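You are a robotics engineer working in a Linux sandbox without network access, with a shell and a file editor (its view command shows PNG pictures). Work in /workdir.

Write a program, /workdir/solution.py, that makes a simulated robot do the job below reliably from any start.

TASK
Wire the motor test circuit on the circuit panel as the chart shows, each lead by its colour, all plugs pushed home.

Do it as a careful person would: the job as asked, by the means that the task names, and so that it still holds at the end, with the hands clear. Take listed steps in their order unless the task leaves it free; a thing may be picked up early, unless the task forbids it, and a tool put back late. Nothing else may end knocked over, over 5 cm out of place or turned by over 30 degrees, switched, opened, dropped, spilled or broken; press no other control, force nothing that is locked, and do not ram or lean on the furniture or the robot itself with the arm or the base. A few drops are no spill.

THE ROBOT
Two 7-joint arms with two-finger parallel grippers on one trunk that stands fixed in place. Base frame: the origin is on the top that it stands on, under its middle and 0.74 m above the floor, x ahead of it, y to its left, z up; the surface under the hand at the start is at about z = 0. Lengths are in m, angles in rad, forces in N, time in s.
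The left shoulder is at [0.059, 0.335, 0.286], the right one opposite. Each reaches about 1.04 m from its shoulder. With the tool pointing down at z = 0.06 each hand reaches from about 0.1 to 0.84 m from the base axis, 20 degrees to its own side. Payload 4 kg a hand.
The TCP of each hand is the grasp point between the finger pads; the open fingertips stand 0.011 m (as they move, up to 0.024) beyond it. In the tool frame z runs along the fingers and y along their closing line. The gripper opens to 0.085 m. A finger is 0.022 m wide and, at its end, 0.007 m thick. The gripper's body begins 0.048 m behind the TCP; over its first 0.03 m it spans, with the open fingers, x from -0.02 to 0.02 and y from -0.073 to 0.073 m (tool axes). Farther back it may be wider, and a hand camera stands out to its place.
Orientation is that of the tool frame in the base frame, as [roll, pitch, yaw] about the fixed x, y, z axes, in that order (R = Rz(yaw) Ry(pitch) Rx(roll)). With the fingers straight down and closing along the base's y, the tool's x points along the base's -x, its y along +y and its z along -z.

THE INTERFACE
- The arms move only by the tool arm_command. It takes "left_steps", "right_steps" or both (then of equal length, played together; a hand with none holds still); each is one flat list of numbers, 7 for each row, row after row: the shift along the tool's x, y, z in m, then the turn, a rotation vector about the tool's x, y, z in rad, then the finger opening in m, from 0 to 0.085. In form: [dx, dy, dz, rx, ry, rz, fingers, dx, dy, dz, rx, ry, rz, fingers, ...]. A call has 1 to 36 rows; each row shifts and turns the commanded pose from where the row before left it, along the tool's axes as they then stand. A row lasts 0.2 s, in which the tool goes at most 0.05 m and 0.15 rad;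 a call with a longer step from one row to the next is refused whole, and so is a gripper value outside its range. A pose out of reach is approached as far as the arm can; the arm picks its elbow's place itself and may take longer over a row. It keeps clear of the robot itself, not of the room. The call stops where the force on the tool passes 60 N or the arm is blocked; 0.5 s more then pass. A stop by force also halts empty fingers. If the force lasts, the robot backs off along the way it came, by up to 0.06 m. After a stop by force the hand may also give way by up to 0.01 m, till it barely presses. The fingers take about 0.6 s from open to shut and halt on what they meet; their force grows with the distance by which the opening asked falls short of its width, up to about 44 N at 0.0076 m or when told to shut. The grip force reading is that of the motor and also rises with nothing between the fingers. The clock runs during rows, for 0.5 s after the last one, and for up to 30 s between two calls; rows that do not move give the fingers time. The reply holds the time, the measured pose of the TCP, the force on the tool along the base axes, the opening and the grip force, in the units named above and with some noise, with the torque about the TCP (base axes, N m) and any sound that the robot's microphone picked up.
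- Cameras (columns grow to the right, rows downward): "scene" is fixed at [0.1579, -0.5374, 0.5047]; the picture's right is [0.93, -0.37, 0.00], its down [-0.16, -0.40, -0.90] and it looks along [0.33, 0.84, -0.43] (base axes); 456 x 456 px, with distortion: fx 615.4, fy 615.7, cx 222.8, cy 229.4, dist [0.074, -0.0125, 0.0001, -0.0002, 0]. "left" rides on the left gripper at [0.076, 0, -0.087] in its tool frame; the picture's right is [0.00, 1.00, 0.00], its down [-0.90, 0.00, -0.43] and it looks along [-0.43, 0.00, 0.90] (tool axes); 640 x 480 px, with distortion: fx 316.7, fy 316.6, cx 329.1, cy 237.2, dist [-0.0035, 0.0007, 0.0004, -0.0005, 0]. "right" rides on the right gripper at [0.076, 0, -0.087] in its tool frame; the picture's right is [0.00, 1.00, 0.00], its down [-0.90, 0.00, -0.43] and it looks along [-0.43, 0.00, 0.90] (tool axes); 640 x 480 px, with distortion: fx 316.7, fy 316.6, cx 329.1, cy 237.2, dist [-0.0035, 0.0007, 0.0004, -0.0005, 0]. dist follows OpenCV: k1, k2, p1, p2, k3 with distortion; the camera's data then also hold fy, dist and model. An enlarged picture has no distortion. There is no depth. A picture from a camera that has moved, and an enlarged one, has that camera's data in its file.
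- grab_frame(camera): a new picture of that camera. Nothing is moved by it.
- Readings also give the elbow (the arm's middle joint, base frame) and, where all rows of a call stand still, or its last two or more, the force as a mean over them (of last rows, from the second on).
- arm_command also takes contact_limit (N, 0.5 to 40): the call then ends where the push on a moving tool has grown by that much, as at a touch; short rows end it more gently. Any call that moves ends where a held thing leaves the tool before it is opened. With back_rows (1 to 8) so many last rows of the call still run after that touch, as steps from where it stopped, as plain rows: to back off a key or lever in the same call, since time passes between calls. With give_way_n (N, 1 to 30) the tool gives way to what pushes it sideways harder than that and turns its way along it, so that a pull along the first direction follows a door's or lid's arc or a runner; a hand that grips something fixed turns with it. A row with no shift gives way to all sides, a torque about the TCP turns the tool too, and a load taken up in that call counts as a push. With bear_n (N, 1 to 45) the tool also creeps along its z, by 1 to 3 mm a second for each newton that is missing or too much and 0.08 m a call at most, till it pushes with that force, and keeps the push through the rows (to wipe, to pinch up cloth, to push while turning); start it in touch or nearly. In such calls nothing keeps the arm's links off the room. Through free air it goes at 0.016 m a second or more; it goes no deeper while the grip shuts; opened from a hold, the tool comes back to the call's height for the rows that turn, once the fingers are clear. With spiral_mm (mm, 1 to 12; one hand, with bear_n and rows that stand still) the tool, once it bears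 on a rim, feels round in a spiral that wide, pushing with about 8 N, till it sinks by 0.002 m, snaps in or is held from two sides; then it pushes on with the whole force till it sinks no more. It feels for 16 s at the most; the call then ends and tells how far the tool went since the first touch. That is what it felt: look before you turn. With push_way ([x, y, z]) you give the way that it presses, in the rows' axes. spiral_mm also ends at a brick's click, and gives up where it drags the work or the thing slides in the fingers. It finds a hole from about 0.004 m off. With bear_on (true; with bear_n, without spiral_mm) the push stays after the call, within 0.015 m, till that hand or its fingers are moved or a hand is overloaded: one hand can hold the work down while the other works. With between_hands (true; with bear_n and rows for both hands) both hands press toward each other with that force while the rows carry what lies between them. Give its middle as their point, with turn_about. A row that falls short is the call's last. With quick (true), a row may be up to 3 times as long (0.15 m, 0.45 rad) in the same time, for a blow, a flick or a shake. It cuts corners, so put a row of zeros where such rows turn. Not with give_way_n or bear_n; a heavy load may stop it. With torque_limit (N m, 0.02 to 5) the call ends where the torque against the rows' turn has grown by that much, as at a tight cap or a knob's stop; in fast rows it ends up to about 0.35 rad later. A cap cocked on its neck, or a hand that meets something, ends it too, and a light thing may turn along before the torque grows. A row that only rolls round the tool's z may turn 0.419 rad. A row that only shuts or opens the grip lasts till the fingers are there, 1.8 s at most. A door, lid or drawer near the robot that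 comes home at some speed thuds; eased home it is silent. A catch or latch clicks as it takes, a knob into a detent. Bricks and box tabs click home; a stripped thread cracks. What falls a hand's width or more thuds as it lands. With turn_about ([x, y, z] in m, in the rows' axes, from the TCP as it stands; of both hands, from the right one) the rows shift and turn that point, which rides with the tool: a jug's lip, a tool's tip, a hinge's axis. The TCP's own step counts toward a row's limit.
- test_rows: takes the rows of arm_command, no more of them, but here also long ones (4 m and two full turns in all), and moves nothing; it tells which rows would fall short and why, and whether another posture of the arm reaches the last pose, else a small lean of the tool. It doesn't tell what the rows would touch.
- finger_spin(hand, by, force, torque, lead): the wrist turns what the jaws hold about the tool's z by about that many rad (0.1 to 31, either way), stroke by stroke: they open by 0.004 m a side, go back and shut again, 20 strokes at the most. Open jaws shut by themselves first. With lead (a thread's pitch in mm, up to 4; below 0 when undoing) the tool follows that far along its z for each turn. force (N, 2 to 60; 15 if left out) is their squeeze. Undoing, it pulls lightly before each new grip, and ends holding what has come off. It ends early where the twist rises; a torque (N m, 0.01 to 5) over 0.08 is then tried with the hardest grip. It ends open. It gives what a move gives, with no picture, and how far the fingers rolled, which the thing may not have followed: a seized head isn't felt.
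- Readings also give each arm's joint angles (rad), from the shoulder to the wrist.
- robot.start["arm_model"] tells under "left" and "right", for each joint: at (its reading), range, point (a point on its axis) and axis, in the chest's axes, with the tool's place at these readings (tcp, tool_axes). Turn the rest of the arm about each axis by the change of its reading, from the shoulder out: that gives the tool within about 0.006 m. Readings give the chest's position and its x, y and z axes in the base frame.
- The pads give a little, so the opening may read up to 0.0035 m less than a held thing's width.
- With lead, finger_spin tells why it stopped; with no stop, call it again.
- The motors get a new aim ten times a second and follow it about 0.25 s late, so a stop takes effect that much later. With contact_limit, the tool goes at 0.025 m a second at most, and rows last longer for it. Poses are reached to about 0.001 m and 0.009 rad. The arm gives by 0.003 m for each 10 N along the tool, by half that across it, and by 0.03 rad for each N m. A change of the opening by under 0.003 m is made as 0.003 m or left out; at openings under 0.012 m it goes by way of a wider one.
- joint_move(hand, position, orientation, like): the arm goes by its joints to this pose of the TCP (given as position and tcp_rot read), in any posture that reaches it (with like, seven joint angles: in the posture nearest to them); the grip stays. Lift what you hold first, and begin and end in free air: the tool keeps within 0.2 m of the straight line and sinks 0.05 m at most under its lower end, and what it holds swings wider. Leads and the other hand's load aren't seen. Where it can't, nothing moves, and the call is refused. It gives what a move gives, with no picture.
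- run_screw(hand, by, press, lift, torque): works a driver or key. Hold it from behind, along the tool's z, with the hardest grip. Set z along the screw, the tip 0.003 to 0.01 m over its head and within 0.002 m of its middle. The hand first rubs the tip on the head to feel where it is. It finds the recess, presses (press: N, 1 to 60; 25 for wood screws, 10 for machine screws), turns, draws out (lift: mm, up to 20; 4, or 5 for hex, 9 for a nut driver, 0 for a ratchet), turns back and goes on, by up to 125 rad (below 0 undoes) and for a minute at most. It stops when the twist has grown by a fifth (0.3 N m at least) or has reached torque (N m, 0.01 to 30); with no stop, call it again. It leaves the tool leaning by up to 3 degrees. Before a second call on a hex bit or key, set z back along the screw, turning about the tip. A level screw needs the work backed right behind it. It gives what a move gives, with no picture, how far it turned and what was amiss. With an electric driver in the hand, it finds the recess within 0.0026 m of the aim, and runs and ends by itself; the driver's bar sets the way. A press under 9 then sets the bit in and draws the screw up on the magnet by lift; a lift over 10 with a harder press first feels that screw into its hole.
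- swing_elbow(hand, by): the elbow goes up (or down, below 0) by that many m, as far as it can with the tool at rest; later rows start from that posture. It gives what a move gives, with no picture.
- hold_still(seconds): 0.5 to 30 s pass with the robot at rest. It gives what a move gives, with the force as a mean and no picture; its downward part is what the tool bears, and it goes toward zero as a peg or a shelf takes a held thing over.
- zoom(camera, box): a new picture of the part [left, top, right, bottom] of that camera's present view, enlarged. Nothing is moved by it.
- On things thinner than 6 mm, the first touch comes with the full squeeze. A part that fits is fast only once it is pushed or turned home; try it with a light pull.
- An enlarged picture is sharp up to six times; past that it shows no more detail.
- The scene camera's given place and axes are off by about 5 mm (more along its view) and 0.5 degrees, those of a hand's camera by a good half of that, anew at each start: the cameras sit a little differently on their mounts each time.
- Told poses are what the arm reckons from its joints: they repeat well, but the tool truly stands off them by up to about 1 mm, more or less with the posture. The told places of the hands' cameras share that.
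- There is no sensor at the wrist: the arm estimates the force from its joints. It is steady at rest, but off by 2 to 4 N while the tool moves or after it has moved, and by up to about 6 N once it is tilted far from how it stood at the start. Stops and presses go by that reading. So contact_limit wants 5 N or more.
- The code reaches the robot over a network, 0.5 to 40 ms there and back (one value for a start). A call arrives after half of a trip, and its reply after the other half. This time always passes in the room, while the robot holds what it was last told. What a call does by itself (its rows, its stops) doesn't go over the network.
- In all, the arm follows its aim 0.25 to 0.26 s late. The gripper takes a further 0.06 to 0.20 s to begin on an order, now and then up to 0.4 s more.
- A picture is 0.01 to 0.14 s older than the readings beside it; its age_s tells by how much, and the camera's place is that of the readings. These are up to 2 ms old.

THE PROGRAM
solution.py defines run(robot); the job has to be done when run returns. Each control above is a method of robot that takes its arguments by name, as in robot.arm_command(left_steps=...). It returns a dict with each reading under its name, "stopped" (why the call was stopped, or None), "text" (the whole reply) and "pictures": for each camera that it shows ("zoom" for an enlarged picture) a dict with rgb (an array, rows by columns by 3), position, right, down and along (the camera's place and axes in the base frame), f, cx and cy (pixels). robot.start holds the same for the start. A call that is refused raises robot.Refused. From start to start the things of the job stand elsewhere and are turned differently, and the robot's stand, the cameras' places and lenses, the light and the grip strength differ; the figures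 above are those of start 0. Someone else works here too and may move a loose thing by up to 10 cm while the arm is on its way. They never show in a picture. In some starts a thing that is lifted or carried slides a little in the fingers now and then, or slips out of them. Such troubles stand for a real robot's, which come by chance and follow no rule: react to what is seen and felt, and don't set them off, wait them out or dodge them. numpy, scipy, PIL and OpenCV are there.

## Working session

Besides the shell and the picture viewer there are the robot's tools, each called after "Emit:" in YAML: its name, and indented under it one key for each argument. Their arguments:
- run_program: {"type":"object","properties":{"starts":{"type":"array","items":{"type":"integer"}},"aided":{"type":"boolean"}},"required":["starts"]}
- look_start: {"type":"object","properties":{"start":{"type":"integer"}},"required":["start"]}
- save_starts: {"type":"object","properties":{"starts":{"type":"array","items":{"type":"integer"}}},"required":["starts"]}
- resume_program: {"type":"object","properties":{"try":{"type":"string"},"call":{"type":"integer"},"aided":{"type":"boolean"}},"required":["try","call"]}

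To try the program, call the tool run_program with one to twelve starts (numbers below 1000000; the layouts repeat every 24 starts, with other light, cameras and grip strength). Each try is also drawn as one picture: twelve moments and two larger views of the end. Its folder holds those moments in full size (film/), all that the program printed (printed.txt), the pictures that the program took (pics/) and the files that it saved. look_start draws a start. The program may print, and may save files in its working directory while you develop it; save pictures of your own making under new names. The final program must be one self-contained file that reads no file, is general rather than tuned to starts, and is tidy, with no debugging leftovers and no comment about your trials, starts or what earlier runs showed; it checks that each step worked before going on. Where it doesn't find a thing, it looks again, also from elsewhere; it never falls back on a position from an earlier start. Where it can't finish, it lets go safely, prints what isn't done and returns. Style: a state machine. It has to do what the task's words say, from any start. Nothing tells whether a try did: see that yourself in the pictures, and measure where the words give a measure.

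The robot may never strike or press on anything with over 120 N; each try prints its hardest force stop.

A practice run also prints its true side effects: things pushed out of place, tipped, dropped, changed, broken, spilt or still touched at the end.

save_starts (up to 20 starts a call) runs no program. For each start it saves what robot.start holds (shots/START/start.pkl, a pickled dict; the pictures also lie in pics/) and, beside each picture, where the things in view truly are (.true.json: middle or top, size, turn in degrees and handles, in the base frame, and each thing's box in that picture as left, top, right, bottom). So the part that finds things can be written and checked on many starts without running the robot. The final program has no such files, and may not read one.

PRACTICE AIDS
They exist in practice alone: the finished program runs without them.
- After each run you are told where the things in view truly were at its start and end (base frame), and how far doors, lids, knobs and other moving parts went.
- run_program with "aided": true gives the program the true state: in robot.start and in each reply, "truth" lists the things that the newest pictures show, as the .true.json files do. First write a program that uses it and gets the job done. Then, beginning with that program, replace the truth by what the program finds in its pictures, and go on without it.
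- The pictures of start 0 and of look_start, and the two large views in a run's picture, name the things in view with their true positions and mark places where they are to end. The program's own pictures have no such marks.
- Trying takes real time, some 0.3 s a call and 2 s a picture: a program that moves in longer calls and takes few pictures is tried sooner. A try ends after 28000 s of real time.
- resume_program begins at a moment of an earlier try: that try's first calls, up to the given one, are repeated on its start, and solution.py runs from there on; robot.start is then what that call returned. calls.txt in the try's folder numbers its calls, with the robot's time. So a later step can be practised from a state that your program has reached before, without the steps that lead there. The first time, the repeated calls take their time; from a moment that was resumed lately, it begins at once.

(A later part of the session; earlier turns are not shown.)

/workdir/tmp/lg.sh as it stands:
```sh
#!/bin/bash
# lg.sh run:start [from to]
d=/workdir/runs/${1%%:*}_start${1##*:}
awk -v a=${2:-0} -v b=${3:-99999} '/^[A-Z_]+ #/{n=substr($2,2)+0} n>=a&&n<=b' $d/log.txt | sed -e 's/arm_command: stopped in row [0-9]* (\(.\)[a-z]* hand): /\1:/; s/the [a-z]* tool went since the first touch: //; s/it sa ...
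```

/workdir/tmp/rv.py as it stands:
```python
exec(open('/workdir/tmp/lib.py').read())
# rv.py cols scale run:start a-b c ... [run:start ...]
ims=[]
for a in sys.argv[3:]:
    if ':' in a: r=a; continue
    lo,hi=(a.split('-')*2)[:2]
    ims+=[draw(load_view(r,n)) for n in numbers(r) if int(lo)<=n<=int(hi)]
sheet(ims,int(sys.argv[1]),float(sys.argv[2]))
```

Emit:
run_program:
  starts: [172,173,178,179,191,183,188,189,180,168,169,170]
  aided: true

```text
start 172: the program ran to its end; ended at 2601 s after 1010 calls; force stops 0; side effects: none; picture: runs/040_start172/film.png
truly, at the start (base frame, m): red patch lead middle [0.414, 0.403, 0.002]; red plug middle [0.31, 0.363, 0.006], turned -57.0 degrees; red plug middle [0.328, 0.334, 0.006], turned -57.0 degrees; yellow patch lead middle [0.528, 0.278, 0.002]; yellow plug middle [0.418, 0.267, 0.006], turned -75.0 degrees; yellow plug middle [0.427, 0.234, 0.006], turned -75.0 degrees; blue patch lead middle [0.362, 0.137, 0.002]; blue plug middle [0.256, 0.148, 0.006], turned -96.0 degrees; blue plug middle [0.252, 0.114, 0.006], turned -96.0 degrees; green patch lead middle [0.537, 0.064, 0.002]; green plug middle [0.445, 0.127, 0.006], turned -116.0 degrees; green plug middle [0.431, 0.096, 0.006], turned -116.0 degrees; wiring chart middle [0.542, -0.226, 0.133], turned -94.0 degrees; circuit panel middle [0.274, -0.094, 0.028], turned -101.0 degrees
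truly, at the end (base frame, m): red patch lead middle [0.299, -0.029, 0.064]; red plug middle [0.302, -0.116, 0.05], turned -88.0 degrees; red plug middle [0.324, 0.002, 0.05], turned -95.0 degrees; yellow patch lead middle [0.295, -0.053, 0.071]; yellow plug middle [0.218, -0.065, 0.05], turned 24.0 degrees; yellow plug middle [0.308, -0.083, 0.05], turned -92.0 degrees; blue patch lead middle [0.219, -0.076, 0.073]; blue plug middle [0.201, -0.15, 0.05], turned -145.0 degrees; blue plug middle [0.211, -0.099, 0.051], turned 113.0 degrees; green patch lead middle [0.254, -0.118, 0.068]; green plug middle [0.195, -0.183, 0.05], turned -38.0 degrees; green plug middle [0.318, -0.032, 0.05], turned -82.0 degrees; circuit panel middle [0.274, -0.094, 0.028], turned -101.0 degrees; wiring chart middle [0.542, -0.226, 0.133], turned -94.0 degrees
approach: no grip was found for the plug
hand_over: the hands cannot meet
insert: the green plug did not go into MOTOR -
done: all plugs are home
t=2601 calls=1010

start 173: the program ran to its end; ended at 674 s after 385 calls; force stops 0; side effects: none; picture: runs/040_start173/film.png
truly, at the start (base frame, m): red patch lead middle [0.347, 0.249, 0.002]; red plug middle [0.262, 0.319, 0.006], turned -118.0 degrees; red plug middle [0.244, 0.291, 0.006], turned -121.0 degrees; yellow patch lead middle [0.321, 0.143, 0.002]; yellow plug middle [0.212, 0.157, 0.006], turned -88.0 degrees; yellow plug middle [0.212, 0.123, 0.006], turned -88.0 degrees; blue patch lead middle [0.381, 0.28, 0.004]; blue plug middle [0.282, 0.234, 0.006], turned -58.0 degrees; blue plug middle [0.301, 0.202, 0.006], turned -53.0 degrees; green patch lead middle [0.56, 0.101, 0.002]; green plug middle [0.449, 0.106, 0.006],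 turned -84.0 degrees; green plug middle [0.453, 0.072, 0.006], turned -84.0 degrees; circuit panel middle [0.25, -0.1, 0.028], turned -116.0 degrees; wiring chart middle [0.541, -0.268, 0.133], turned -92.0 degrees
truly, at the end (base frame, m): red patch lead middle [0.342, -0.095, 0.117]; red plug middle [0.27, -0.128, 0.05], turned -169.0 degrees; red plug middle [0.322, -0.02, 0.05], turned -99.0 degrees; yellow patch lead middle [0.233, -0.035, 0.066]; yellow plug middle [0.202, -0.058, 0.05], turned 135.0 degrees; yellow plug middle [0.285, -0.098, 0.05], turned -97.0 degrees; blue patch lead middle [0.188, -0.116, 0.064]; blue plug middle [0.165, -0.135, 0.05], turned 87.0 degrees; blue plug middle [0.187, -0.089, 0.05], turned 48.0 degrees; green patch lead middle [0.259, -0.107, 0.086]; green plug middle [0.15, -0.166, 0.05], turned 30.0 degrees; green plug middle [0.307, -0.051, 0.05], turned -83.0 degrees; circuit panel middle [0.25, -0.1, 0.028], turned -116.0 degrees; wiring chart middle [0.541, -0.268, 0.133], turned -92.0 degrees
done: all plugs are home
t=674 calls=385

start 178: the program ran to its end; ended at 916 s after 459 calls; force stops 0; side effects: none; picture: runs/040_start178/film.png
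truly, at the start (base frame, m): red patch lead middle [0.308, 0.304, 0.002]; red plug middle [0.207, 0.26, 0.006], turned -58.0 degrees; red plug middle [0.225, 0.231, 0.006], turned -58.0 degrees; yellow patch lead middle [0.532, 0.288, 0.002]; yellow plug middle [0.426, 0.258, 0.006], turned -66.0 degrees; yellow plug middle [0.44, 0.227, 0.006], turned -66.0 degrees; blue patch lead middle [0.399, 0.187, 0.002]; blue plug middle [0.307, 0.247, 0.006], turned -115.0 degrees; blue plug middle [0.293, 0.216, 0.006], turned -115.0 degrees; green patch lead middle [0.492, 0.083, 0.002]; green plug middle [0.396, 0.138, 0.006], turned -111.0 degrees; green plug middle [0.384, 0.106, 0.006], turned -111.0 degrees; wiring chart middle [0.549, -0.173, 0.133], turned -90.0 degrees; circuit panel middle [0.238, -0.117, 0.028], turned -91.0 degrees
truly, at the end (base frame, m): red patch lead middle [0.259, -0.099, 0.069]; red plug middle [0.269, -0.134, 0.05], turned -11.0 degrees; red plug middle [0.27, -0.014, 0.05], turned -80.0 degrees; yellow patch lead middle [0.195, -0.16, 0.074]; yellow plug middle [0.177, -0.1, 0.05], turned 25.0 degrees; yellow plug middle [0.269, -0.101, 0.05], turned -109.0 degrees; blue patch lead middle [0.192, -0.159, 0.068]; blue plug middle [0.176, -0.185, 0.05], turned 18.0 degrees; blue plug middle [0.177, -0.133, 0.05], turned 72.0 degrees; green patch lead middle [0.232, -0.146, 0.078]; green plug middle [0.176, -0.219, 0.052], turned 52.0 degrees; green plug middle [0.269, -0.048, 0.05], turned -78.0 degrees; circuit panel middle [0.238, -0.117, 0.028], turned -91.0 degrees; wiring chart middle [0.549, -0.173, 0.133], turned -90.0 degrees; teal t-shirt middle [0.282, -0.707, 0.044], its own corners (two of the hem, then the upper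 outer ends) [[0.274, -0.613, 0.004], [0.301, -0.717, 0.002], [0.153, -0.626, 0.012], [0.342, -0.638, 0.001]], the middle of its top edge [0.25, -0.818, 0.004], 12% lying open
insert: the green plug did not go into MOTOR -
insert: the green plug did not go into MOTOR -
done: all plugs are home
t=916 calls=459

start 179: the program ran to its end; ended at 1302 s after 633 calls; force stops 0; side effects: none; picture: runs/040_start179/film.png
truly, at the start (base frame, m): red patch lead middle [0.345, 0.35, 0.002]; red plug middle [0.237, 0.331, 0.006], turned -71.0 degrees; red plug middle [0.247, 0.299, 0.006], turned -72.0 degrees; yellow patch lead middle [0.466, 0.297, 0.002]; yellow plug middle [0.358, 0.276, 0.006], turned -70.0 degrees; yellow plug middle [0.369, 0.244, 0.006], turned -70.0 degrees; blue patch lead middle [0.357, 0.207, 0.002]; blue plug middle [0.247, 0.195, 0.006], turned -75.0 degrees; blue plug middle [0.256, 0.162, 0.006], turned -75.0 degrees; green patch lead middle [0.438, 0.13, 0.002]; green plug middle [0.328, 0.141, 0.006], turned -87.0 degrees; green plug middle [0.33, 0.107, 0.006], turned -87.0 degrees; circuit panel middle [0.225, -0.079, 0.028], turned -103.0 degrees; wiring chart middle [0.542, -0.206, 0.133], turned -91.0 degrees
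truly, at the end (base frame, m): red patch lead middle [0.227, -0.024, 0.076]; red plug middle [0.252, -0.103, 0.05], turned 40.0 degrees; red plug middle [0.278, 0.014, 0.05], turned -19.0 degrees; yellow patch lead middle [0.216, -0.113, 0.069]; yellow plug middle [0.17, -0.049, 0.05], turned 84.0 degrees; yellow plug middle [0.259, -0.07, 0.051], turned -147.0 degrees; blue patch lead middle [0.117, -0.091, 0.054]; blue plug middle [0.151, -0.133, 0.05], turned 65.0 degrees; blue plug middle [0.162, -0.082, 0.05], turned 55.0 degrees; green patch lead middle [0.435, 0.12, 0.002]; green plug middle [0.326, 0.138, 0.006], turned -95.0 degrees; green plug middle [0.326, 0.12, 0.006], turned -96.0 degrees; circuit panel middle [0.225, -0.079, 0.028], turned -103.0 degrees; wiring chart middle [0.542, -0.206, 0.133], turned -91.0 degrees
insert: the red plug did not go into SWITCH 2
shove: the fingers did not shut on the green plug alone
shove: the fingers did not shut on the green plug alone
shove: the fingers did not shut on the green plug alone
shove: the fingers did not shut on the green plug alone
shove: the fingers did not shut on the green plug alone
shove: the fingers did not shut on the green plug alone
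shove: the fingers did not shut on the green plug alone
shove: the fingers did not shut on the green plug alone
shove: the fingers did not shut on the green plug alone
watch: no plug was found that a hand can take
shove: the fingers did not shut on the green plug alone
shove: the fingers did not shut on the green plug alone
not done: green plug in BATTERY -, green plug in MOTOR -
t=1302 calls=633

start 191: the program ran to its end; ended at 681 s after 362 calls; force stops 0; side effects: none; picture: runs/040_start191/film.png
truly, at the start (base frame, m): red patch lead middle [0.403, 0.39, 0.002]; red plug middle [0.3, 0.349, 0.006], turned -60.0 degrees; red plug middle [0.317, 0.32, 0.006], turned -60.0 degrees; yellow patch lead middle [0.436, 0.255, 0.002]; yellow plug middle [0.326, 0.263, 0.006], turned -86.0 degrees; yellow plug middle [0.328, 0.229, 0.006], turned -85.0 degrees; blue patch lead middle [0.33, 0.199, 0.002]; blue plug middle [0.219, 0.192, 0.006], turned -78.0 degrees; blue plug middle [0.226, 0.159, 0.006], turned -78.0 degrees; green patch lead middle [0.469, 0.097, 0.002]; green plug middle [0.361, 0.122, 0.006], turned -95.0 degrees; green plug middle [0.359, 0.088, 0.006], turned -95.0 degrees; circuit panel middle [0.261, -0.098, 0.028], turned -88.0 degrees; wiring chart middle [0.547, -0.183, 0.133], turned -91.0 degrees
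truly, at the end (base frame, m): red patch lead middle [0.331, -0.036, 0.071]; red plug middle [0.293, -0.114, 0.05], turned -78.0 degrees; red plug middle [0.289, 0.005, 0.05], turned -86.0 degrees; yellow patch lead middle [0.25, -0.062, 0.065]; yellow plug middle [0.2, -0.083, 0.05], turned -105.0 degrees; yellow plug middle [0.292, -0.08, 0.051], turned -93.0 degrees; blue patch lead middle [0.138, -0.151, 0.101]; blue plug middle [0.202, -0.169, 0.05], turned -37.0 degrees; blue plug middle [0.201, -0.117, 0.05], turned 42.0 degrees; green patch lead middle [0.248, -0.107, 0.079]; green plug middle [0.203, -0.203, 0.05], turned -81.0 degrees; green plug middle [0.29, -0.028, 0.05], turned -80.0 degrees; circuit panel middle [0.261, -0.098, 0.028], turned -88.0 degrees
done: all plugs are home
t=681 calls=362

start 183: the program ran to its end; ended at 1007 s after 566 calls; force stops 0; side effects: none; picture: runs/040_start183/film.png
truly, at the start (base frame, m): red patch lead middle [0.393, 0.597, 0.002]; red plug middle [0.285, 0.575, 0.006], turned -70.0 degrees; red plug middle [0.296, 0.543, 0.006], turned -70.0 degrees; yellow patch lead middle [0.362, 0.322, 0.002]; yellow plug middle [0.271, 0.385, 0.006], turned -116.0 degrees; yellow plug middle [0.256, 0.354, 0.006], turned -116.0 degrees; blue patch lead middle [0.579, 0.451, 0.002]; blue plug middle [0.469, 0.461, 0.006], turned -87.0 degrees; blue plug middle [0.471, 0.427, 0.006], turned -87.0 degrees; green patch lead middle [0.573, 0.359, 0.002]; green plug middle [0.462, 0.364, 0.006], turned -84.0 degrees; green plug middle [0.466, 0.33, 0.006], turned -84.0 degrees; wiring chart middle [0.591, 0.087, 0.133], turned -86.0 degrees; circuit panel middle [0.304, 0.165, 0.028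], turned -96.0 degrees
truly, at the end (base frame, m): red patch lead middle [0.325, 0.203, 0.07]; red plug middle [0.317, 0.163, 0.05], turned -62.0 degrees; red plug middle [0.31, 0.283, 0.05], turned -75.0 degrees; yellow patch lead middle [0.262, 0.165, 0.089]; yellow plug middle [0.223, 0.192, 0.05], turned -148.0 degrees; yellow plug middle [0.315, 0.197, 0.05], turned -83.0 degrees; blue patch lead middle [0.2, 0.089, 0.06]; blue plug middle [0.228, 0.106, 0.05], turned 76.0 degrees; blue plug middle [0.225, 0.158, 0.05], turned 46.0 degrees; green patch lead middle [0.264, 0.177, 0.085]; green plug middle [0.231, 0.072, 0.05], turned -95.0 degrees; green plug middle [0.312, 0.249, 0.05], turned -75.0 degrees; circuit panel middle [0.285, 0.179, 0.028], turned -87.0 degrees; wiring chart middle [0.591, 0.087, 0.133], turned -86.0 degrees
hand_over: the hands cannot meet
hand_over: the left hand does not hold the yellow plug
lay_down: the hand met something on its way down
lay_down: the hand met something on its way down
hand_over: the right hand missed the plug
hand_over: the yellow plug is not offered well
approach: the yellow plug is not where it was seen
approach: the yellow plug is not where it was seen
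approach: the yellow plug is not where it was seen
done: all plugs are home
t=1007 calls=566

start 188: the program ran to its end; ended at 678 s after 398 calls; force stops 0; side effects: none; picture: runs/040_start188/film.png
truly, at the start (base frame, m): red patch lead middle [0.319, 0.422, 0.002]; red plug middle [0.228, 0.484, 0.006], turned -115.0 degrees; red plug middle [0.213, 0.454, 0.006], turned -116.0 degrees; yellow patch lead middle [0.505, 0.494, 0.002]; yellow plug middle [0.398, 0.52, 0.006], turned -95.0 degrees; yellow plug middle [0.395, 0.486, 0.006], turned -95.0 degrees; blue patch lead middle [0.413, 0.442, 0.003]; blue plug middle [0.307, 0.473, 0.006], turned -97.0 degrees; blue plug middle [0.303, 0.438, 0.006], turned -95.0 degrees; green patch lead middle [0.338, 0.341, 0.002]; wiring chart middle [0.551, 0.058, 0.133], turned -89.0 degrees; circuit panel middle [0.261, 0.147, 0.028], turned -91.0 degrees
truly, at the end (base frame, m): red patch lead middle [0.274, 0.213, 0.074]; red plug middle [0.292, 0.129, 0.05], turned -26.0 degrees; red plug middle [0.293, 0.249, 0.05], turned -70.0 degrees; yellow patch lead middle [0.256, 0.211, 0.072]; yellow plug middle [0.2, 0.165, 0.05], turned 100.0 degrees; yellow plug middle [0.292, 0.163, 0.05], turned -47.0 degrees; blue patch lead middle [0.216, 0.116, 0.065]; blue plug middle [0.2, 0.131, 0.05], turned -2.0 degrees; blue plug middle [0.199, 0.079, 0.05], turned -64.0 degrees; green patch lead middle [0.253, 0.151, 0.088]; green plug middle [0.199, 0.044, 0.05], turned -132.0 degrees; green plug middle [0.293, 0.215, 0.05], turned -78.0 degrees; circuit panel middle [0.261, 0.147, 0.028], turned -91.0 degrees; wiring chart middle [0.551, 0.058, 0.133], turned -89.0 degrees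; teal t-shirt middle [0.282, -0.457, 0.044], its own corners (two of the hem, then the upper outer ends) [[0.274, -0.363, 0.004], [0.302, -0.467, 0.002], [0.154, -0.376, 0.012], [0.342, -0.388, 0.001]], the middle of its top edge [0.25, -0.568, 0.004], 12% lying open
done: all plugs are home
t=678 calls=398

start 189: the program ran to its end; ended at 736 s after 395 calls; force stops 0; side effects: none; picture: runs/040_start189/film.png
truly, at the start (base frame, m): red patch lead middle [0.361, 0.598, 0.002]; red plug middle [0.25, 0.604, 0.006], turned -84.0 degrees; red plug middle [0.254, 0.57, 0.006], turned -84.0 degrees; yellow patch lead middle [0.522, 0.564, 0.002]; yellow plug middle [0.412, 0.554, 0.006], turned -76.0 degrees; yellow plug middle [0.421, 0.521, 0.006], turned -76.0 degrees; blue patch lead middle [0.318, 0.365, 0.002]; blue plug middle [0.216, 0.409, 0.006], turned -104.0 degrees; blue plug middle [0.208, 0.376, 0.006], turned -104.0 degrees; green patch lead middle [0.462, 0.411, 0.002]; green plug middle [0.353, 0.429, 0.006], turned -91.0 degrees; green plug middle [0.352, 0.395, 0.006], turned -91.0 degrees; wiring chart middle [0.541, 0.14, 0.133], turned -93.0 degrees; circuit panel middle [0.256, 0.156, 0.028], turned -99.0 degrees
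truly, at the end (base frame, m): red patch lead middle [0.291, 0.181, 0.067]; red plug middle [0.284, 0.134, 0.05], turned -68.0 degrees; red plug middle [0.303, 0.253, 0.05], turned -83.0 degrees; yellow patch lead middle [0.275, 0.221, 0.075]; yellow plug middle [0.198, 0.182, 0.05], turned -92.0 degrees; yellow plug middle [0.289, 0.168, 0.05], turned -145.0 degrees; blue patch lead middle [0.131, 0.128, 0.11]; blue plug middle [0.185, 0.097, 0.05], turned -104.0 degrees; blue plug middle [0.193, 0.148, 0.05], turned 50.0 degrees; green patch lead middle [0.258, 0.127, 0.115]; green plug middle [0.297, 0.219, 0.05], turned -80.0 degrees; green plug middle [0.18, 0.063, 0.05], turned -29.0 degrees; circuit panel middle [0.256, 0.156, 0.028], turned -99.0 degrees; wiring chart middle [0.541, 0.14, 0.133], turned -93.0 degrees
shove: the fingers did not shut on the green plug alone
done: all plugs are home
t=736 calls=395

start 180: the program ran to its end; ended at 893 s after 490 calls; force stops 1, the hardest at 92 N; side effects: none; picture: runs/040_start180/film.png
truly, at the start (base frame, m): red patch lead middle [0.402, 0.628, 0.002]; red plug middle [0.299, 0.589, 0.006], turned -60.0 degrees; red plug middle [0.315, 0.559, 0.006], turned -60.0 degrees; yellow patch lead middle [0.374, 0.531, 0.002]; yellow plug middle [0.265, 0.513, 0.006], turned -72.0 degrees; yellow plug middle [0.275, 0.481, 0.006], turned -72.0 degrees; blue patch lead middle [0.391, 0.34, 0.002]; blue plug middle [0.29, 0.384, 0.006], turned -105.0 degrees; blue plug middle [0.281, 0.351, 0.006], turned -105.0 degrees; green patch lead middle [0.599, 0.312, 0.002]; green plug middle [0.49, 0.334, 0.006], turned -93.0 degrees; green plug middle [0.489, 0.3, 0.006], turned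 -93.0 degrees; wiring chart middle [0.598, 0.003, 0.133], turned -91.0 degrees; circuit panel middle [0.292, 0.161, 0.028], turned -71.0 degrees
truly, at the end (base frame, m): red patch lead middle [0.324, 0.198, 0.081]; red plug middle [0.327, 0.155, 0.05], turned -85.0 degrees; red plug middle [0.288, 0.268, 0.05], turned -60.0 degrees; yellow patch lead middle [0.278, 0.223, 0.08]; yellow plug middle [0.229, 0.157, 0.05], turned 134.0 degrees; yellow plug middle [0.316, 0.187, 0.05], turned -58.0 degrees; blue patch lead middle [0.208, 0.088, 0.105]; blue plug middle [0.24, 0.124, 0.051], turned -102.0 degrees; blue plug middle [0.257, 0.075, 0.05], turned 34.0 degrees; green patch lead middle [0.274, 0.168, 0.103]; green plug middle [0.269, 0.043, 0.05], turned -85.0 degrees; green plug middle [0.299, 0.236, 0.05], turned -59.0 degrees; circuit panel middle [0.292, 0.161, 0.028], turned -71.0 degrees; wiring chart middle [0.598, 0.003, 0.133], turned -91.0 degrees
hand_over: the right hand did not arrive (stopped in row 8 (right hand): the force on the tool passed its limi
done: all plugs are home
t=893 calls=490

start 168: the program ran to its end; ended at 610 s after 350 calls; force stops 0; side effects: none; picture: runs/040_start168/film.png
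truly, at the start (base frame, m): red patch lead middle [0.373, 0.61, 0.002]; red plug middle [0.269, 0.573, 0.006], turned -62.0 degrees; red plug middle [0.285, 0.543, 0.006], turned -62.0 degrees; yellow patch lead middle [0.402, 0.413, 0.002]; yellow plug middle [0.31, 0.442, 0.006], turned -122.0 degrees; yellow plug middle [0.291, 0.414, 0.006], turned -122.0 degrees; blue patch lead middle [0.555, 0.382, 0.002]; blue plug middle [0.446, 0.398, 0.006], turned -90.0 degrees; blue plug middle [0.446, 0.364, 0.006], turned -90.0 degrees; green patch lead middle [0.561, 0.294, 0.002]; green plug middle [0.458, 0.329, 0.006], turned -103.0 degrees; green plug middle [0.45, 0.296, 0.006], turned -103.0 degrees; wiring chart middle [0.597, 0.049, 0.133], turned -92.0 degrees; circuit panel middle [0.293, 0.138, 0.028], turned -86.0 degrees
truly, at the end (base frame, m): red patch lead middle [0.333, 0.161, 0.077]; red plug middle [0.325, 0.124, 0.05], turned -62.0 degrees; red plug middle [0.317, 0.243, 0.05], turned -134.0 degrees; yellow patch lead middle [0.275, 0.197, 0.071]; yellow plug middle [0.231, 0.151, 0.05], turned 166.0 degrees; yellow plug middle [0.323, 0.157, 0.05], turned -39.0 degrees; blue patch lead middle [0.182, 0.06, 0.076]; blue plug middle [0.237, 0.065, 0.05], turned 83.0 degrees; blue plug middle [0.233, 0.117, 0.05], turned 77.0 degrees; green patch lead middle [0.305, 0.109, 0.11]; green plug middle [0.239, 0.031, 0.05], turned -86.0 degrees; green plug middle [0.319, 0.209, 0.05], turned -132.0 degrees; circuit panel middle [0.293, 0.138, 0.028], turned -86.0 degrees; wiring chart middle [0.597, 0.049, 0.133], turned -92.0 degrees
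done: all plugs are home
t=610 calls=350

start 169: the program ran to its end; ended at 983 s after 488 calls; force stops 0; side effects: none; picture: runs/040_start169/film.png
truly, at the start (base frame, m): red patch lead middle [0.351, 0.553, 0.002]; red plug middle [0.243, 0.531, 0.006], turned -70.0 degrees; red plug middle [0.254, 0.499, 0.006], turned -70.0 degrees; yellow patch lead middle [0.379, 0.636, 0.002]; yellow plug middle [0.27, 0.618, 0.006], turned -72.0 degrees; yellow plug middle [0.28, 0.586, 0.006], turned -72.0 degrees; blue patch lead middle [0.555, 0.51, 0.002]; blue plug middle [0.445, 0.505, 0.006], turned -79.0 degrees; blue plug middle [0.452, 0.472, 0.006], turned -79.0 degrees; green patch lead middle [0.34, 0.399, 0.002]; green plug middle [0.23, 0.388, 0.006], turned -76.0 degrees; green plug middle [0.238, 0.355, 0.006], turned -76.0 degrees; wiring chart middle [0.555, 0.129, 0.133], turned -88.0 degrees; circuit panel middle [0.258, 0.176, 0.028], turned -87.0 degrees
truly, at the end (base frame, m): red patch lead middle [0.292, 0.21, 0.065]; red plug middle [0.29, 0.159, 0.05], turned -86.0 degrees; red plug middle [0.282, 0.278, 0.05], turned -76.0 degrees; yellow patch lead middle [0.255, 0.236, 0.069]; yellow plug middle [0.196, 0.187, 0.05], turned 105.0 degrees; yellow plug middle [0.287, 0.192, 0.05], turned -48.0 degrees; blue patch lead middle [0.169, 0.102, 0.05]; blue plug middle [0.201, 0.101, 0.05], turned -152.0 degrees; blue plug middle [0.198, 0.153, 0.05], turned -46.0 degrees; green patch lead middle [0.233, 0.133, 0.07]; green plug middle [0.203, 0.067, 0.052], turned -95.0 degrees; green plug middle [0.284, 0.244, 0.05], turned -73.0 degrees; circuit panel middle [0.258, 0.174, 0.028], turned -86.0 degrees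; wiring chart middle [0.555, 0.129, 0.133], turned -88.0 degrees
hand_over: the hands cannot meet
lay_down: the hand met something on its way down
done: all plugs are home
t=983 calls=488

start 170: the program ran to its end; ended at 632 s after 368 calls; force stops 0; side effects: none; picture: runs/040_start170/film.png
truly, at the start (base frame, m): red patch lead middle [0.414, 0.503, 0.002]; red plug middle [0.312, 0.507, 0.006], turned -78.0 degrees; red plug middle [0.302, 0.472, 0.006], turned -78.0 degrees; yellow patch lead middle [0.509, 0.5, 0.004]; yellow plug middle [0.408, 0.535, 0.006], turned -99.0 degrees; yellow plug middle [0.397, 0.508, 0.006], turned -99.0 degrees; blue patch lead middle [0.401, 0.423, 0.002]; blue plug middle [0.291, 0.425, 0.006], turned -84.0 degrees; blue plug middle [0.294, 0.392, 0.006], turned -84.0 degrees; green patch lead middle [0.527, 0.351, 0.002]; green plug middle [0.426, 0.396, 0.006], turned -105.0 degrees; green plug middle [0.417, 0.363, 0.006], turned -105.0 degrees; circuit panel middle [0.318, 0.178, 0.028], turned -90.0 degrees; wiring chart middle [0.598, 0.074, 0.133], turned -93.0 degrees
truly, at the end (base frame, m): red patch lead middle [0.345, 0.208, 0.069]; red plug middle [0.349, 0.161, 0.05], turned -62.0 degrees; red plug middle [0.348, 0.282, 0.05], turned -74.0 degrees; yellow patch lead middle [0.334, 0.236, 0.078]; yellow plug middle [0.257, 0.195, 0.05], turned 143.0 degrees; yellow plug middle [0.349, 0.195, 0.05], turned -108.0 degrees; blue patch lead middle [0.197, 0.142, 0.086]; blue plug middle [0.257, 0.109, 0.05], turned -46.0 degrees; blue plug middle [0.257, 0.161, 0.05], turned -1.0 degrees; green patch lead middle [0.309, 0.183, 0.09]; green plug middle [0.257, 0.075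, 0.05], turned 174.0 degrees; green plug middle [0.348, 0.247, 0.05], turned -78.0 degrees; circuit panel middle [0.318, 0.178, 0.028], turned -90.0 degrees; teal t-shirt middle [0.332, -0.457, 0.044], its own corners (two of the hem, then the upper outer ends) [[0.324, -0.363, 0.004], [0.352, -0.468, 0.002], [0.204, -0.376, 0.012], [0.392, -0.388, 0.001]], the middle of its top edge [0.3, -0.568, 0.004], 12% lying open; wiring chart middle [0.598, 0.074, 0.133], turned -93.0 degrees; calculator middle [0.62, -0.38, 0.01], turned -82.0 degrees
done: all plugs are home
t=632 calls=368
```

```bash
cd /workdir; W=700 tmp/lg.sh 040:178 330; echo; W=700 tmp/lg.sh 040:169 380
```

```text
HAND_OVER#336 | meet (0, 20) | held a76 d4 m 0.66 err [-0.6 -0.8 0.7]
INSERT#346 |>> insert: the green plug did not go into MOTOR -
RECOVER#347 | panel? [ 237.5 -116.9] -90.8
LAY_DOWN#350
WATCH#358 | panel? [ 237.5 -117.2] -90.8 | green MOTOR - [0.296 0.051 0.006] az -57 el 0 m 0.54 ('left', 1, 10, 0, 0, 0.007) True
APPROACH#362 | [0.297 0.05 0.006] az -56 el 0 m 0.52 err [-0.5 1.2 -0.5]
HAND_OVER#369 | meet (-60, 20) | held a81 d1 m 0.71 err [-0. -0.2 0. ]
INSERT#379 | wind 162 | no view left | no view left | held a16 d3 m 0.73 err [-0.4 0.5 1.8] |>> insert: the green plug did not go into MOTOR -
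LAY_DOWN#388 | #390 r:the force on the tool change []
WATCH#393 | unroll right [-0.1 0.3 -1. 2.3 -0.5 0.2 0.6] [ 0.5 0. -0.2 2.2 -0.8 0.5 0.9] | green MOTOR - [0.332 0.088 0.006] az -28 el 0 m 0.52 ('left', 1, 0, 0, 0, 0.007) True
APPROACH#400 | [0.333 0.088 0.006] az -28 el 0 m 0.52 err [-0.8 0.2 -0.5]
HAND_OVER#407 | meet (0, 20) | held a90 d0 m 0.64 err [-0.5 -1.1 0.2]
INSERT#416 | wind 131 | held a22 d2 m 0.55 err [-0.3 0.6 1.8] | p16.2 | p12.7 | sleeve None #430 | snap | home True n4 [-0. -0.3 -6.3]
WATCH#438 | green MOTOR - [0.333 0.088 0.006] az -28 el 0 m 0.52 ('left', 1, 0, 0, 0, 0.007) True
INSPECT#438 | stands red 2.5 | stands red 4.0 | stands blue 3.5 | stands blue 13.5 | stands yellow 1.5 | stands yellow 4.5 | stands green 2.0 | stands green 6.5 | stands blue -1.0 | stands green 2.5
WATCH#457 | green MOTOR - [0.333 0.088 0.006] az -28 el 0 m 0.52 ('left', 1, 0, 0, 0, 0.007) True |>> done: all plugs are home



WATCH#389 | panel? [258. 176.3] -86.4 | green MOTOR - [0.185 0.359 0.006] az 151 el 0 m 0.30 ('right', -1, 20, 0, 0, 0.007) True
APPROACH#394 | [0.186 0.36 0.006] az 158 el -17 m 0.51 err [0.4 0.1 1.7]
LAY_DOWN#406
WATCH#411 | panel? [258. 176.3] -86.4 | green MOTOR - [0.364 0.438 0.006] az 85 el 0 m 0.56 ('left', 1, 0, 0, 0, 0.007) True
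APPROACH#416 | [0.365 0.438 0.006] az 85 el 0 m 0.52 err [-0.2 -1.2 0.5]
HAND_OVER#422 | meet (0, 20) | held a88 d2 m 0.66 err [-0.1 -1. 1. ]
INSERT#432 | wind 86 | held a24 d4 m 0.41 err [ 0.4 -0.1 1.2] | p13.0 | sleeve None #441 | home False n4 [-2.3 0.7 -3.4] | wind 85 | held a30 d6 m 0.63 err [-0.1 -0.2 1.3] | wind 115 | held a30 d1 m 0.44 err [-0.4 0.2 0.2] | stroke | p11.9 | sleeve None #468 | snap | home True n2 [ 0. -0.2 2.6]
WATCH#474 | green MOTOR - [0.365 0.438 0.006] az 85 el 0 m 0.52 ('left', 1, 0, 0, 0, 0.007) True
INSPECT#474 | stands red -2.0 | stands red 1.5 | stands blue 1.0 | stands blue 0.0 | stands yellow 0.5 | stands yellow 2.0 | stands green 0.5 | stands green 3.0
WATCH#486 | green MOTOR - [0.365 0.438 0.006] az 85 el 0 m 0.52 ('left', 1, 0, 0, 0, 0.007) True |>> done: all plugs are home
```

```bash
cd /workdir; grep -n "force on the tool passed" -B8 -A6 runs/040_start180/log.txt | cut -c1-220 | head -60; W=300 tmp/lg.sh 040:179 370
```

```text
86-   panel [292.4 160.9] -70.6
87-   blue MOTOR + [0.353 0.349 0.007] az 100 el -22 m 0.60 ('left', 1, 10, 0, 0, 0.007) True {'r': 2, 'y': 2, 'g': 2, 'b': 1}
88-APPROACH #181 t=367
89-   [0.354 0.349 0.008] az 99 el -24 m 0.57 err [-0.6  0.4  0.5] tilt 24/68
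90-PICK #183 t=372
91-   w 10.8
92-HAND_OVER #187 t=382
93-   meet [0.36  0.339 0.189] (0, 10)
94:  #189 arm_command: stopped in row 8 (right hand): the force on the tool passed  []
95:>> hand_over: the right hand did not arrive (stopped in row 8 (right hand): the force on the tool passed its limit at 92 N (the readings are from after the stop); the commanded pose is now the measured one)
96-RECOVER #189 t=385
97-   panel [292.1 160.1] -70.7
98-LAY_DOWN #192 t=388
99-WATCH #197 t=403
100-   panel [291.8 161. ] -70.7
101-   blue MOTOR + [0.336 0.37  0.006] az 43 el 0 m 0.63 ('left', 1, 0, 0, 0, 0.007) True {'r': 2, 'y': 2, 'g': 2, 'b': 1}

SHOVE#372
WATCH#383 | unroll left [ 1.4 0.3 1. 1.5 -0.1 1.6 -2. ] [ 0.3 0.3 -0.4 1.3 0.2 1.8 -2.3] | green BATTERY - [0.318 0.141 0.006] az -179 el 0 m 0.49 ('right', 1, -20, 0, -20, 0.012) False
APPROACH#390 | [0.318 0.141 0.006] az -180 el 0 m 0.46 err [ 1.1 0.2 -0.5]
PICK#392 | w 0.0
SHOVE#395 |>> shove: the fingers did not shut on the green plug alone
WATCH#402 | green BATTERY - [0.317 0.121 0.006] az 173 el 0 m 0.58 ('left', -1, 0, 0, 0, 0.022) False | cpu 33
APPROACH#407 | [0.317 0.121 0.006] az 172 el 0 m 0.57 err [-0.6 -0.5 -0.5]
PICK#410 | w 20.8
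SHOVE#413 |>> shove: the fingers did not shut on the green plug alone
WATCH#419 | green BATTERY - [0.317 0.138 0.006] az 177 el 0 m 0.56 ('left', 1, 0, 0, 0, 0.007) True
APPROACH#425 | [0.317 0.139 0.006] az 175 el 0 m 0.54 err [ 0.4 -0.1 -0.5]
PICK#429 | w 20.8
SHOVE#432 |>> shove: the fingers did not shut on the green plug alone
WATCH#438 | green BATTERY - [0.317 0.122 0.006] az 173 el 0 m 0.57 ('left', 1, 0, 0, 0, 0.007) True
APPROACH#444 | [0.318 0.122 0.006] az 172 el 0 m 0.54 err [ 0.2 0.3 -0.5]
PICK#448 | w 20.8
SHOVE#451 |>> shove: the fingers did not shut on the green plug alone
WATCH#457 | green BATTERY - [0.317 0.138 0.006] az 177 el 0 m 0.56 ('left', 1, 10, 0, 0, 0.007) True
APPROACH#464 | [0.317 0.139 0.006] az 176 el 0 m 0.53 err [ 0.9 -0.1 -0.5]
PICK#469 | w 20.8
SHOVE#472 |>> shove: the fingers did not shut on the green plug alone
WATCH#478 | green BATTERY - [0.317 0.122 0.006] az 173 el 0 m 0.55 ('left', 1, 10, 0, 0, 0.007) True
APPROACH#485 | [0.317 0.121 0.006] az 172 el 0 m 0.52 err [ 0.6 0.1 -0.5]
PICK#489 | w 20.8
SHOVE#492 |>> shove: the fingers did not shut on the green plug alone
WATCH#498 | green BATTERY - [0.317 0.138 0.006] az 178 el 0 m 0.58 ('left', 1, 0, 0, 0, 0.022) False
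APPROACH#504 | [0.317 0.139 0.006] az 176 el 0 m 0.56 err [-0.2 0. -0.5]
PICK#508 | w 20.8
SHOVE#511 |>> shove: the fingers did not shut on the green plug alone
WATCH#517 | green BATTERY - [0.317 0.121 0.006] az 174 el 0 m 0.58 ('left', 1, 0, 0, 0, 0.022) False
APPROACH#523 | [0.317 0.121 0.006] az 173 el 0 m 0.57 err [ 0.7 0.1 -0.5]
PICK#527 | w 20.8
SHOVE#530 |>> shove: the fingers did not shut on the green plug alone
WATCH#536 | green BATTERY - [0.317 0.138 0.006] az 177 el 0 m 0.57 ('left', 1, 0, 0, 0, 0.012) False
APPROACH#542 | [0.317 0.139 0.006] az 175 el 0 m 0.55 err [ 0.6 -0.1 -0.5]
PICK#546 | w 20.8
SHOVE#549 |>> shove: the fingers did not shut on the green plug alone
WATCH#555 |>> watch: no plug was found that a hand can take
WATCH#592
INSPECT#592 | stands green None | stands green None
WATCH#598 | green BATTERY - [0.317 0.121 0.006] az 175 el 0 m 0.58 ('left', 1, 0, 0, 0, 0.007) True
APPROACH#603 | [0.317 0.121 0.006] az 174 el 0 m 0.56 err [ 0.1 0.3 -0.5]
PICK#606 | w 20.8
SHOVE#609 |>> shove: the fingers did not shut on the green plug alone
WATCH#615 | green BATTERY - [0.318 0.139 0.006] az 176 el 0 m 0.58 ('left', 1, 0, 0, 0, 0.007) True
APPROACH#621 | [0.317 0.139 0.006] az 175 el 0 m 0.56 err [ 0.5 0.3 -0.5]
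PICK#624 | w 20.8
SHOVE#627 |>> shove: the fingers did not shut on the green plug alone |>> not done: green plug in BATTERY -, green plug in MOTOR -
```

```bash
cd /workdir; export OMP_NUM_THREADS=1 OPENBLAS_NUM_THREADS=1; cat tmp/t75.py; python tmp/t75.py 040:178 428 460 green;  python tmp/t75.py 040:169 466 490 green; grep -n "def free_side" -A16 src/d_plugs.py; cat tmp/mv.py; cat tmp/lib.py
```

```text
exec(open('/workdir/tmp/lib.py').read())
r=sys.argv[1]
for n in numbers(r):
    if int(sys.argv[2])<=n<=int(sys.argv[3]):
        v=pickle.load(open(f'{rundir(r)}/view_{n}.pkl','rb'))
        print(n,v['hand'][0],[(t['name'][:8],np.round(t['centre'],3).tolist()) for t in v['truth'] or [] if t['name'].startswith(sys.argv[4]+' plug') or t['name'].startswith('circ')])
429 l [('green pl', [0.176, -0.219, 0.061]), ('green pl', [0.269, -0.048, 0.05]), ('circuit ', [0.238, -0.117, 0.028])]
430 r [('green pl', [0.176, -0.219, 0.061]), ('green pl', [0.269, -0.048, 0.05]), ('circuit ', [0.238, -0.117, 0.028])]
442 r [('green pl', [0.176, -0.219, 0.052]), ('green pl', [0.269, -0.048, 0.05]), ('circuit ', [0.238, -0.117, 0.028])]
443 r [('green pl', [0.176, -0.219, 0.052]), ('green pl', [0.269, -0.048, 0.05]), ('circuit ', [0.238, -0.117, 0.028])]
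444 r [('green pl', [0.176, -0.219, 0.052]), ('green pl', [0.269, -0.048, 0.05]), ('circuit ', [0.238, -0.117, 0.028])]
445 r [('green pl', [0.176, -0.219, 0.052]), ('green pl', [0.269, -0.048, 0.05]), ('circuit ', [0.238, -0.117, 0.028])]
446 r [('green pl', [0.176, -0.219, 0.052]), ('green pl', [0.269, -0.048, 0.05]), ('circuit ', [0.238, -0.117, 0.028])]
447 r [('green pl', [0.176, -0.219, 0.052]), ('green pl', [0.269, -0.048, 0.05]), ('circuit ', [0.238, -0.117, 0.028])]
448 r [('green pl', [0.176, -0.219, 0.052]), ('green pl', [0.269, -0.048, 0.05]), ('circuit ', [0.238, -0.117, 0.028])]
449 r [('green pl', [0.176, -0.219, 0.052]), ('green pl', [0.269, -0.048, 0.05]), ('circuit ', [0.238, -0.117, 0.028])]
450 r [('green pl', [0.176, -0.219, 0.052]), ('green pl', [0.269, -0.048, 0.05]), ('circuit ', [0.238, -0.117, 0.028])]
455 l [('green pl', [0.176, -0.219, 0.052]), ('green pl', [0.269, -0.048, 0.05]), ('circuit ', [0.238, -0.117, 0.028])]
456 l [('green pl', [0.176, -0.219, 0.052]), ('green pl', [0.269, -0.048, 0.05]), ('circuit ', [0.238, -0.117, 0.028])]
457 l [('green pl', [0.176, -0.219, 0.052]), ('green pl', [0.269, -0.048, 0.05]), ('circuit ', [0.238, -0.117, 0.028])]
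467 l [('green pl', [0.203, 0.067, 0.061]), ('green pl', [0.284, 0.244, 0.05]), ('circuit ', [0.258, 0.174, 0.028])]
468 r [('green pl', [0.203, 0.067, 0.061]), ('green pl', [0.284, 0.244, 0.05]), ('circuit ', [0.258, 0.174, 0.028])]
478 r [('green pl', [0.203, 0.067, 0.052]), ('green pl', [0.284, 0.244, 0.05]), ('circuit ', [0.258, 0.174, 0.028])]
479 r [('green pl', [0.203, 0.067, 0.052]), ('green pl', [0.284, 0.244, 0.05]), ('circuit ', [0.258, 0.174, 0.028])]
480 r [('green pl', [0.203, 0.067, 0.052]), ('green pl', [0.284, 0.244, 0.05]), ('circuit ', [0.258, 0.174, 0.028])]
481 r [('green pl', [0.203, 0.067, 0.052]), ('green pl', [0.284, 0.244, 0.05]), ('circuit ', [0.258, 0.174, 0.028])]
482 r [('green pl', [0.203, 0.067, 0.052]), ('green pl', [0.284, 0.244, 0.05]), ('circuit ', [0.258, 0.174, 0.028])]
483 r [('green pl', [0.203, 0.067, 0.052]), ('green pl', [0.284, 0.244, 0.05]), ('circuit ', [0.258, 0.174, 0.028])]
484 r [('green pl', [0.203, 0.067, 0.052]), ('green pl', [0.284, 0.244, 0.05]), ('circuit ', [0.258, 0.174, 0.028])]
485 r [('green pl', [0.203, 0.067, 0.052]), ('green pl', [0.284, 0.244, 0.05]), ('circuit ', [0.258, 0.174, 0.028])]
486 r [('green pl', [0.203, 0.067, 0.052]), ('green pl', [0.284, 0.244, 0.05]), ('circuit ', [0.258, 0.174, 0.028])]
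216:def free_side(view, plug):
217-    """The level way from a plug away from another that lies against it, or None if none does."""
218-    aside = unit(np.cross(plug.axis, UP))
219-    tint = np.max([view.tint(colour) for colour in COLOURS], axis=0)
220-    strips = [plug.at(np.arange(-8, 23, 2) * MM)[:, None] + np.outer(sign * np.arange(8, 19) * MM, aside)
221-              for sign in (1, -1)]
222-    covered = [(view.sample(tint, strip).mean(1) > 0.62).mean() for strip in strips]
223-    return aside * np.sign(covered[1] - covered[0]) if max(covered) > 0.3 else None
224-
225-
226-def lifts(room, fronts, axes):
227-    """How far the front and the back of a sleeve, and the tip of the pin, are off the ground."""
228-    lift = room.ground_distance(np.stack([fronts, fronts - 0.022 * axes, fronts + (PIN - 0.002) * axes]))
229-    lift[:2] -= SLEEVE / 2 * np.sqrt(1 - np.minimum(axes[:, 2] ** 2, 1))
230-    lift[2] -= 0.002
231-    return lift
232-
import pickle,numpy as np,sys
exec(open('/workdir/tmp/lib.py').read())
f=open(rundir(sys.argv[1])+'/moves.pkl','rb')
while True:
    try: m=pickle.load(f)
    except EOFError: break
    if int(sys.argv[2])<=m[0]<=int(sys.argv[3]):
        a,b=m[3],m[4][-1]; print(m[0],m[1],'from',a[:3,3],'z',a[:3,2].round(1),'cam %.0f'%azimuth(a[:3,0]),'to',b[:3,3],'z',b[:3,2].round(1),'cam %.0f'%azimuth(b[:3,0]),len(m[4]),m[6] and m[6][:60] or '')
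import pickle,sys,json,time,glob,os,re
exec('\n\n'.join(open(f).read() for f in sorted(glob.glob('/workdir/src/*.py'))))
np.set_printoptions(precision=3,suppress=True,linewidth=200)
_d=open('/workdir/dev.py').read(); exec(_d[_d.index('def _unflat'):_d.index('def _state')])
def rundir(r): return glob.glob(f'/workdir/runs/{r.split(":")[0]}_start{r.split(":")[1]}')[0]
def numbers(r,kind='view'): return sorted(int(re.findall(r'(\d+)\.pkl',f)[0]) for f in glob.glob(rundir(r)+f'/{kind}_*.pkl'))
def load_view(r,n):
    d=rundir(r); v=pickle.load(open(f'{d}/view_{n}.pkl','rb'))
    if 'jpg' in v: v['rgb']=cv2.imdecode(v['jpg'],1)
    else:
        pics=sorted(glob.glob(d+'/pics/*_zoom.png'),key=lambda f:int(os.path.basename(f).split('_')[0]))
        v['rgb']=cv2.imread(pics[numbers(r).index(n)])[...,::-1]
    V=View(v,v['tool'],v['mount'],v['screens']); V.truth=v['truth']; V.hand=v['hand']; V.n=n; return V
def load_state(r,n): return _unflat(pickle.load(open(f'{rundir(r)}/state_{n}.pkl','rb')))
def load_job(r,n):
    s=load_state(r,n)
    class R:
        class Refused(Exception): pass
        start=dict(s['reading'],arm_model=s['model'])
    job=Job(R); job.__dict__.update(s['job']); job.rig.room=job.planner.room=job.room; job.rig.mount=s['mount']; job.rig.opening=s['opening']; return job
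def draw(V,plugs=(),mask=False):
    im=np.ascontiguousarray(V.rgb[...,::-1].astype(np.uint8))
    for p in plugs:
        if p is None: continue
        a,b,c=outline(V.eye,p.front[None],p.axis[None],1e-4); ok=(c&V.shows(a))[0]
        for q,o in zip(V.project(a[0]),ok): cv2.circle(im,tuple(int(x) for x in q),3,(255,0,255) if o else (255,255,255),-1 if o else 1)
        cv2.circle(im,tuple(int(x) for x in V.project(p.at(-PIN))),4,(0,255,255),1)
    cv2.putText(im,f'{V.n}{V.hand[0]}',(4,28),0,1,(255,0,255),2); return im
def sheet(ims,cols=4,scale=0.6,name='a'):
    ims=[cv2.resize(i,(int(640*scale),int(480*scale)),interpolation=cv2.INTER_AREA) for i in ims]
    while len(ims)%cols: ims.append(np.zeros_like(ims[0]))
    cv2.imwrite(f'/workdir/tmp/{name}.png',np.vstack([np.hstack(ims[i:i+cols]) for i in range(0,len(ims),cols)]))
def labels_of(r):
    S=numbers(r,'state'); a=[n for n in S if load_state(r,n)['state']=='calibrate'][-1]; b=min(n for n in S if n>a)
    pose=load_state(r,b)['job']['room'].panel; sights=[]
    for n in numbers(r):
        if a<n<=b:
            v=load_view(r,n); p=search_panel(v,pose)
            if p is not None: sights.append((v.hand,v,panel_collars(v,p)))
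    m,p,e=calibrate(sights,pose); return photograph_labels([v for _,v,_ in sights],p)
```

```bash
cd /workdir; export OMP_NUM_THREADS=1 OPENBLAS_NUM_THREADS=1; python tmp/rv.py 3 0.62 040:178 429-430 450 457 040:169 440 467-468 485-486; grep -n -A14 "^INSERT #416" runs/040_start178/log.txt | cut -c1-200; sed -n 430,438p runs/040_start178/calls.txt
```

```text
226:INSERT #416 t=828
227-   wind 131
228-   panel [ 237.9 -116.5] -90.9
229-   held [ 4.7 35.7] ang 22 moved [ 0.5 -0.8] 2 m 0.55 w 10.7 err [-0.3  0.6  1.8] tilt 88/1
230-  #425 arm_command: stopped in row 5 (right hand): the force on the tool changed []
231-   probe 1.1 0.8 16.2
232-   probe 1.2 -0.2 12.7
233-   feel True cam 14
234-   sleeve None #430
235-  #434 arm_command:  ['heard: snap']
236-   home True n4 [-0.  -0.3 -6.3] F [-1.5 -1.2  3.4]
237-LET_STAND #435 t=866
238->> green plug is in MOTOR -
239-WATCH #438 t=871
240-   green MOTOR - [0.333 0.088 0.006] az -28 el 0 m 0.52 ('left', 1, 0, 0, 0, 0.007) True {'g': 1}
430 854.8 s zoom
431 857.4 s arm_command
432 859.5 s arm_command
433 861.7 s arm_command
434 863.8 s arm_command
435 866.0 s arm_command
436 867.1 s arm_command
437 869.5 s arm_command
438 871.0 s arm_command
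```

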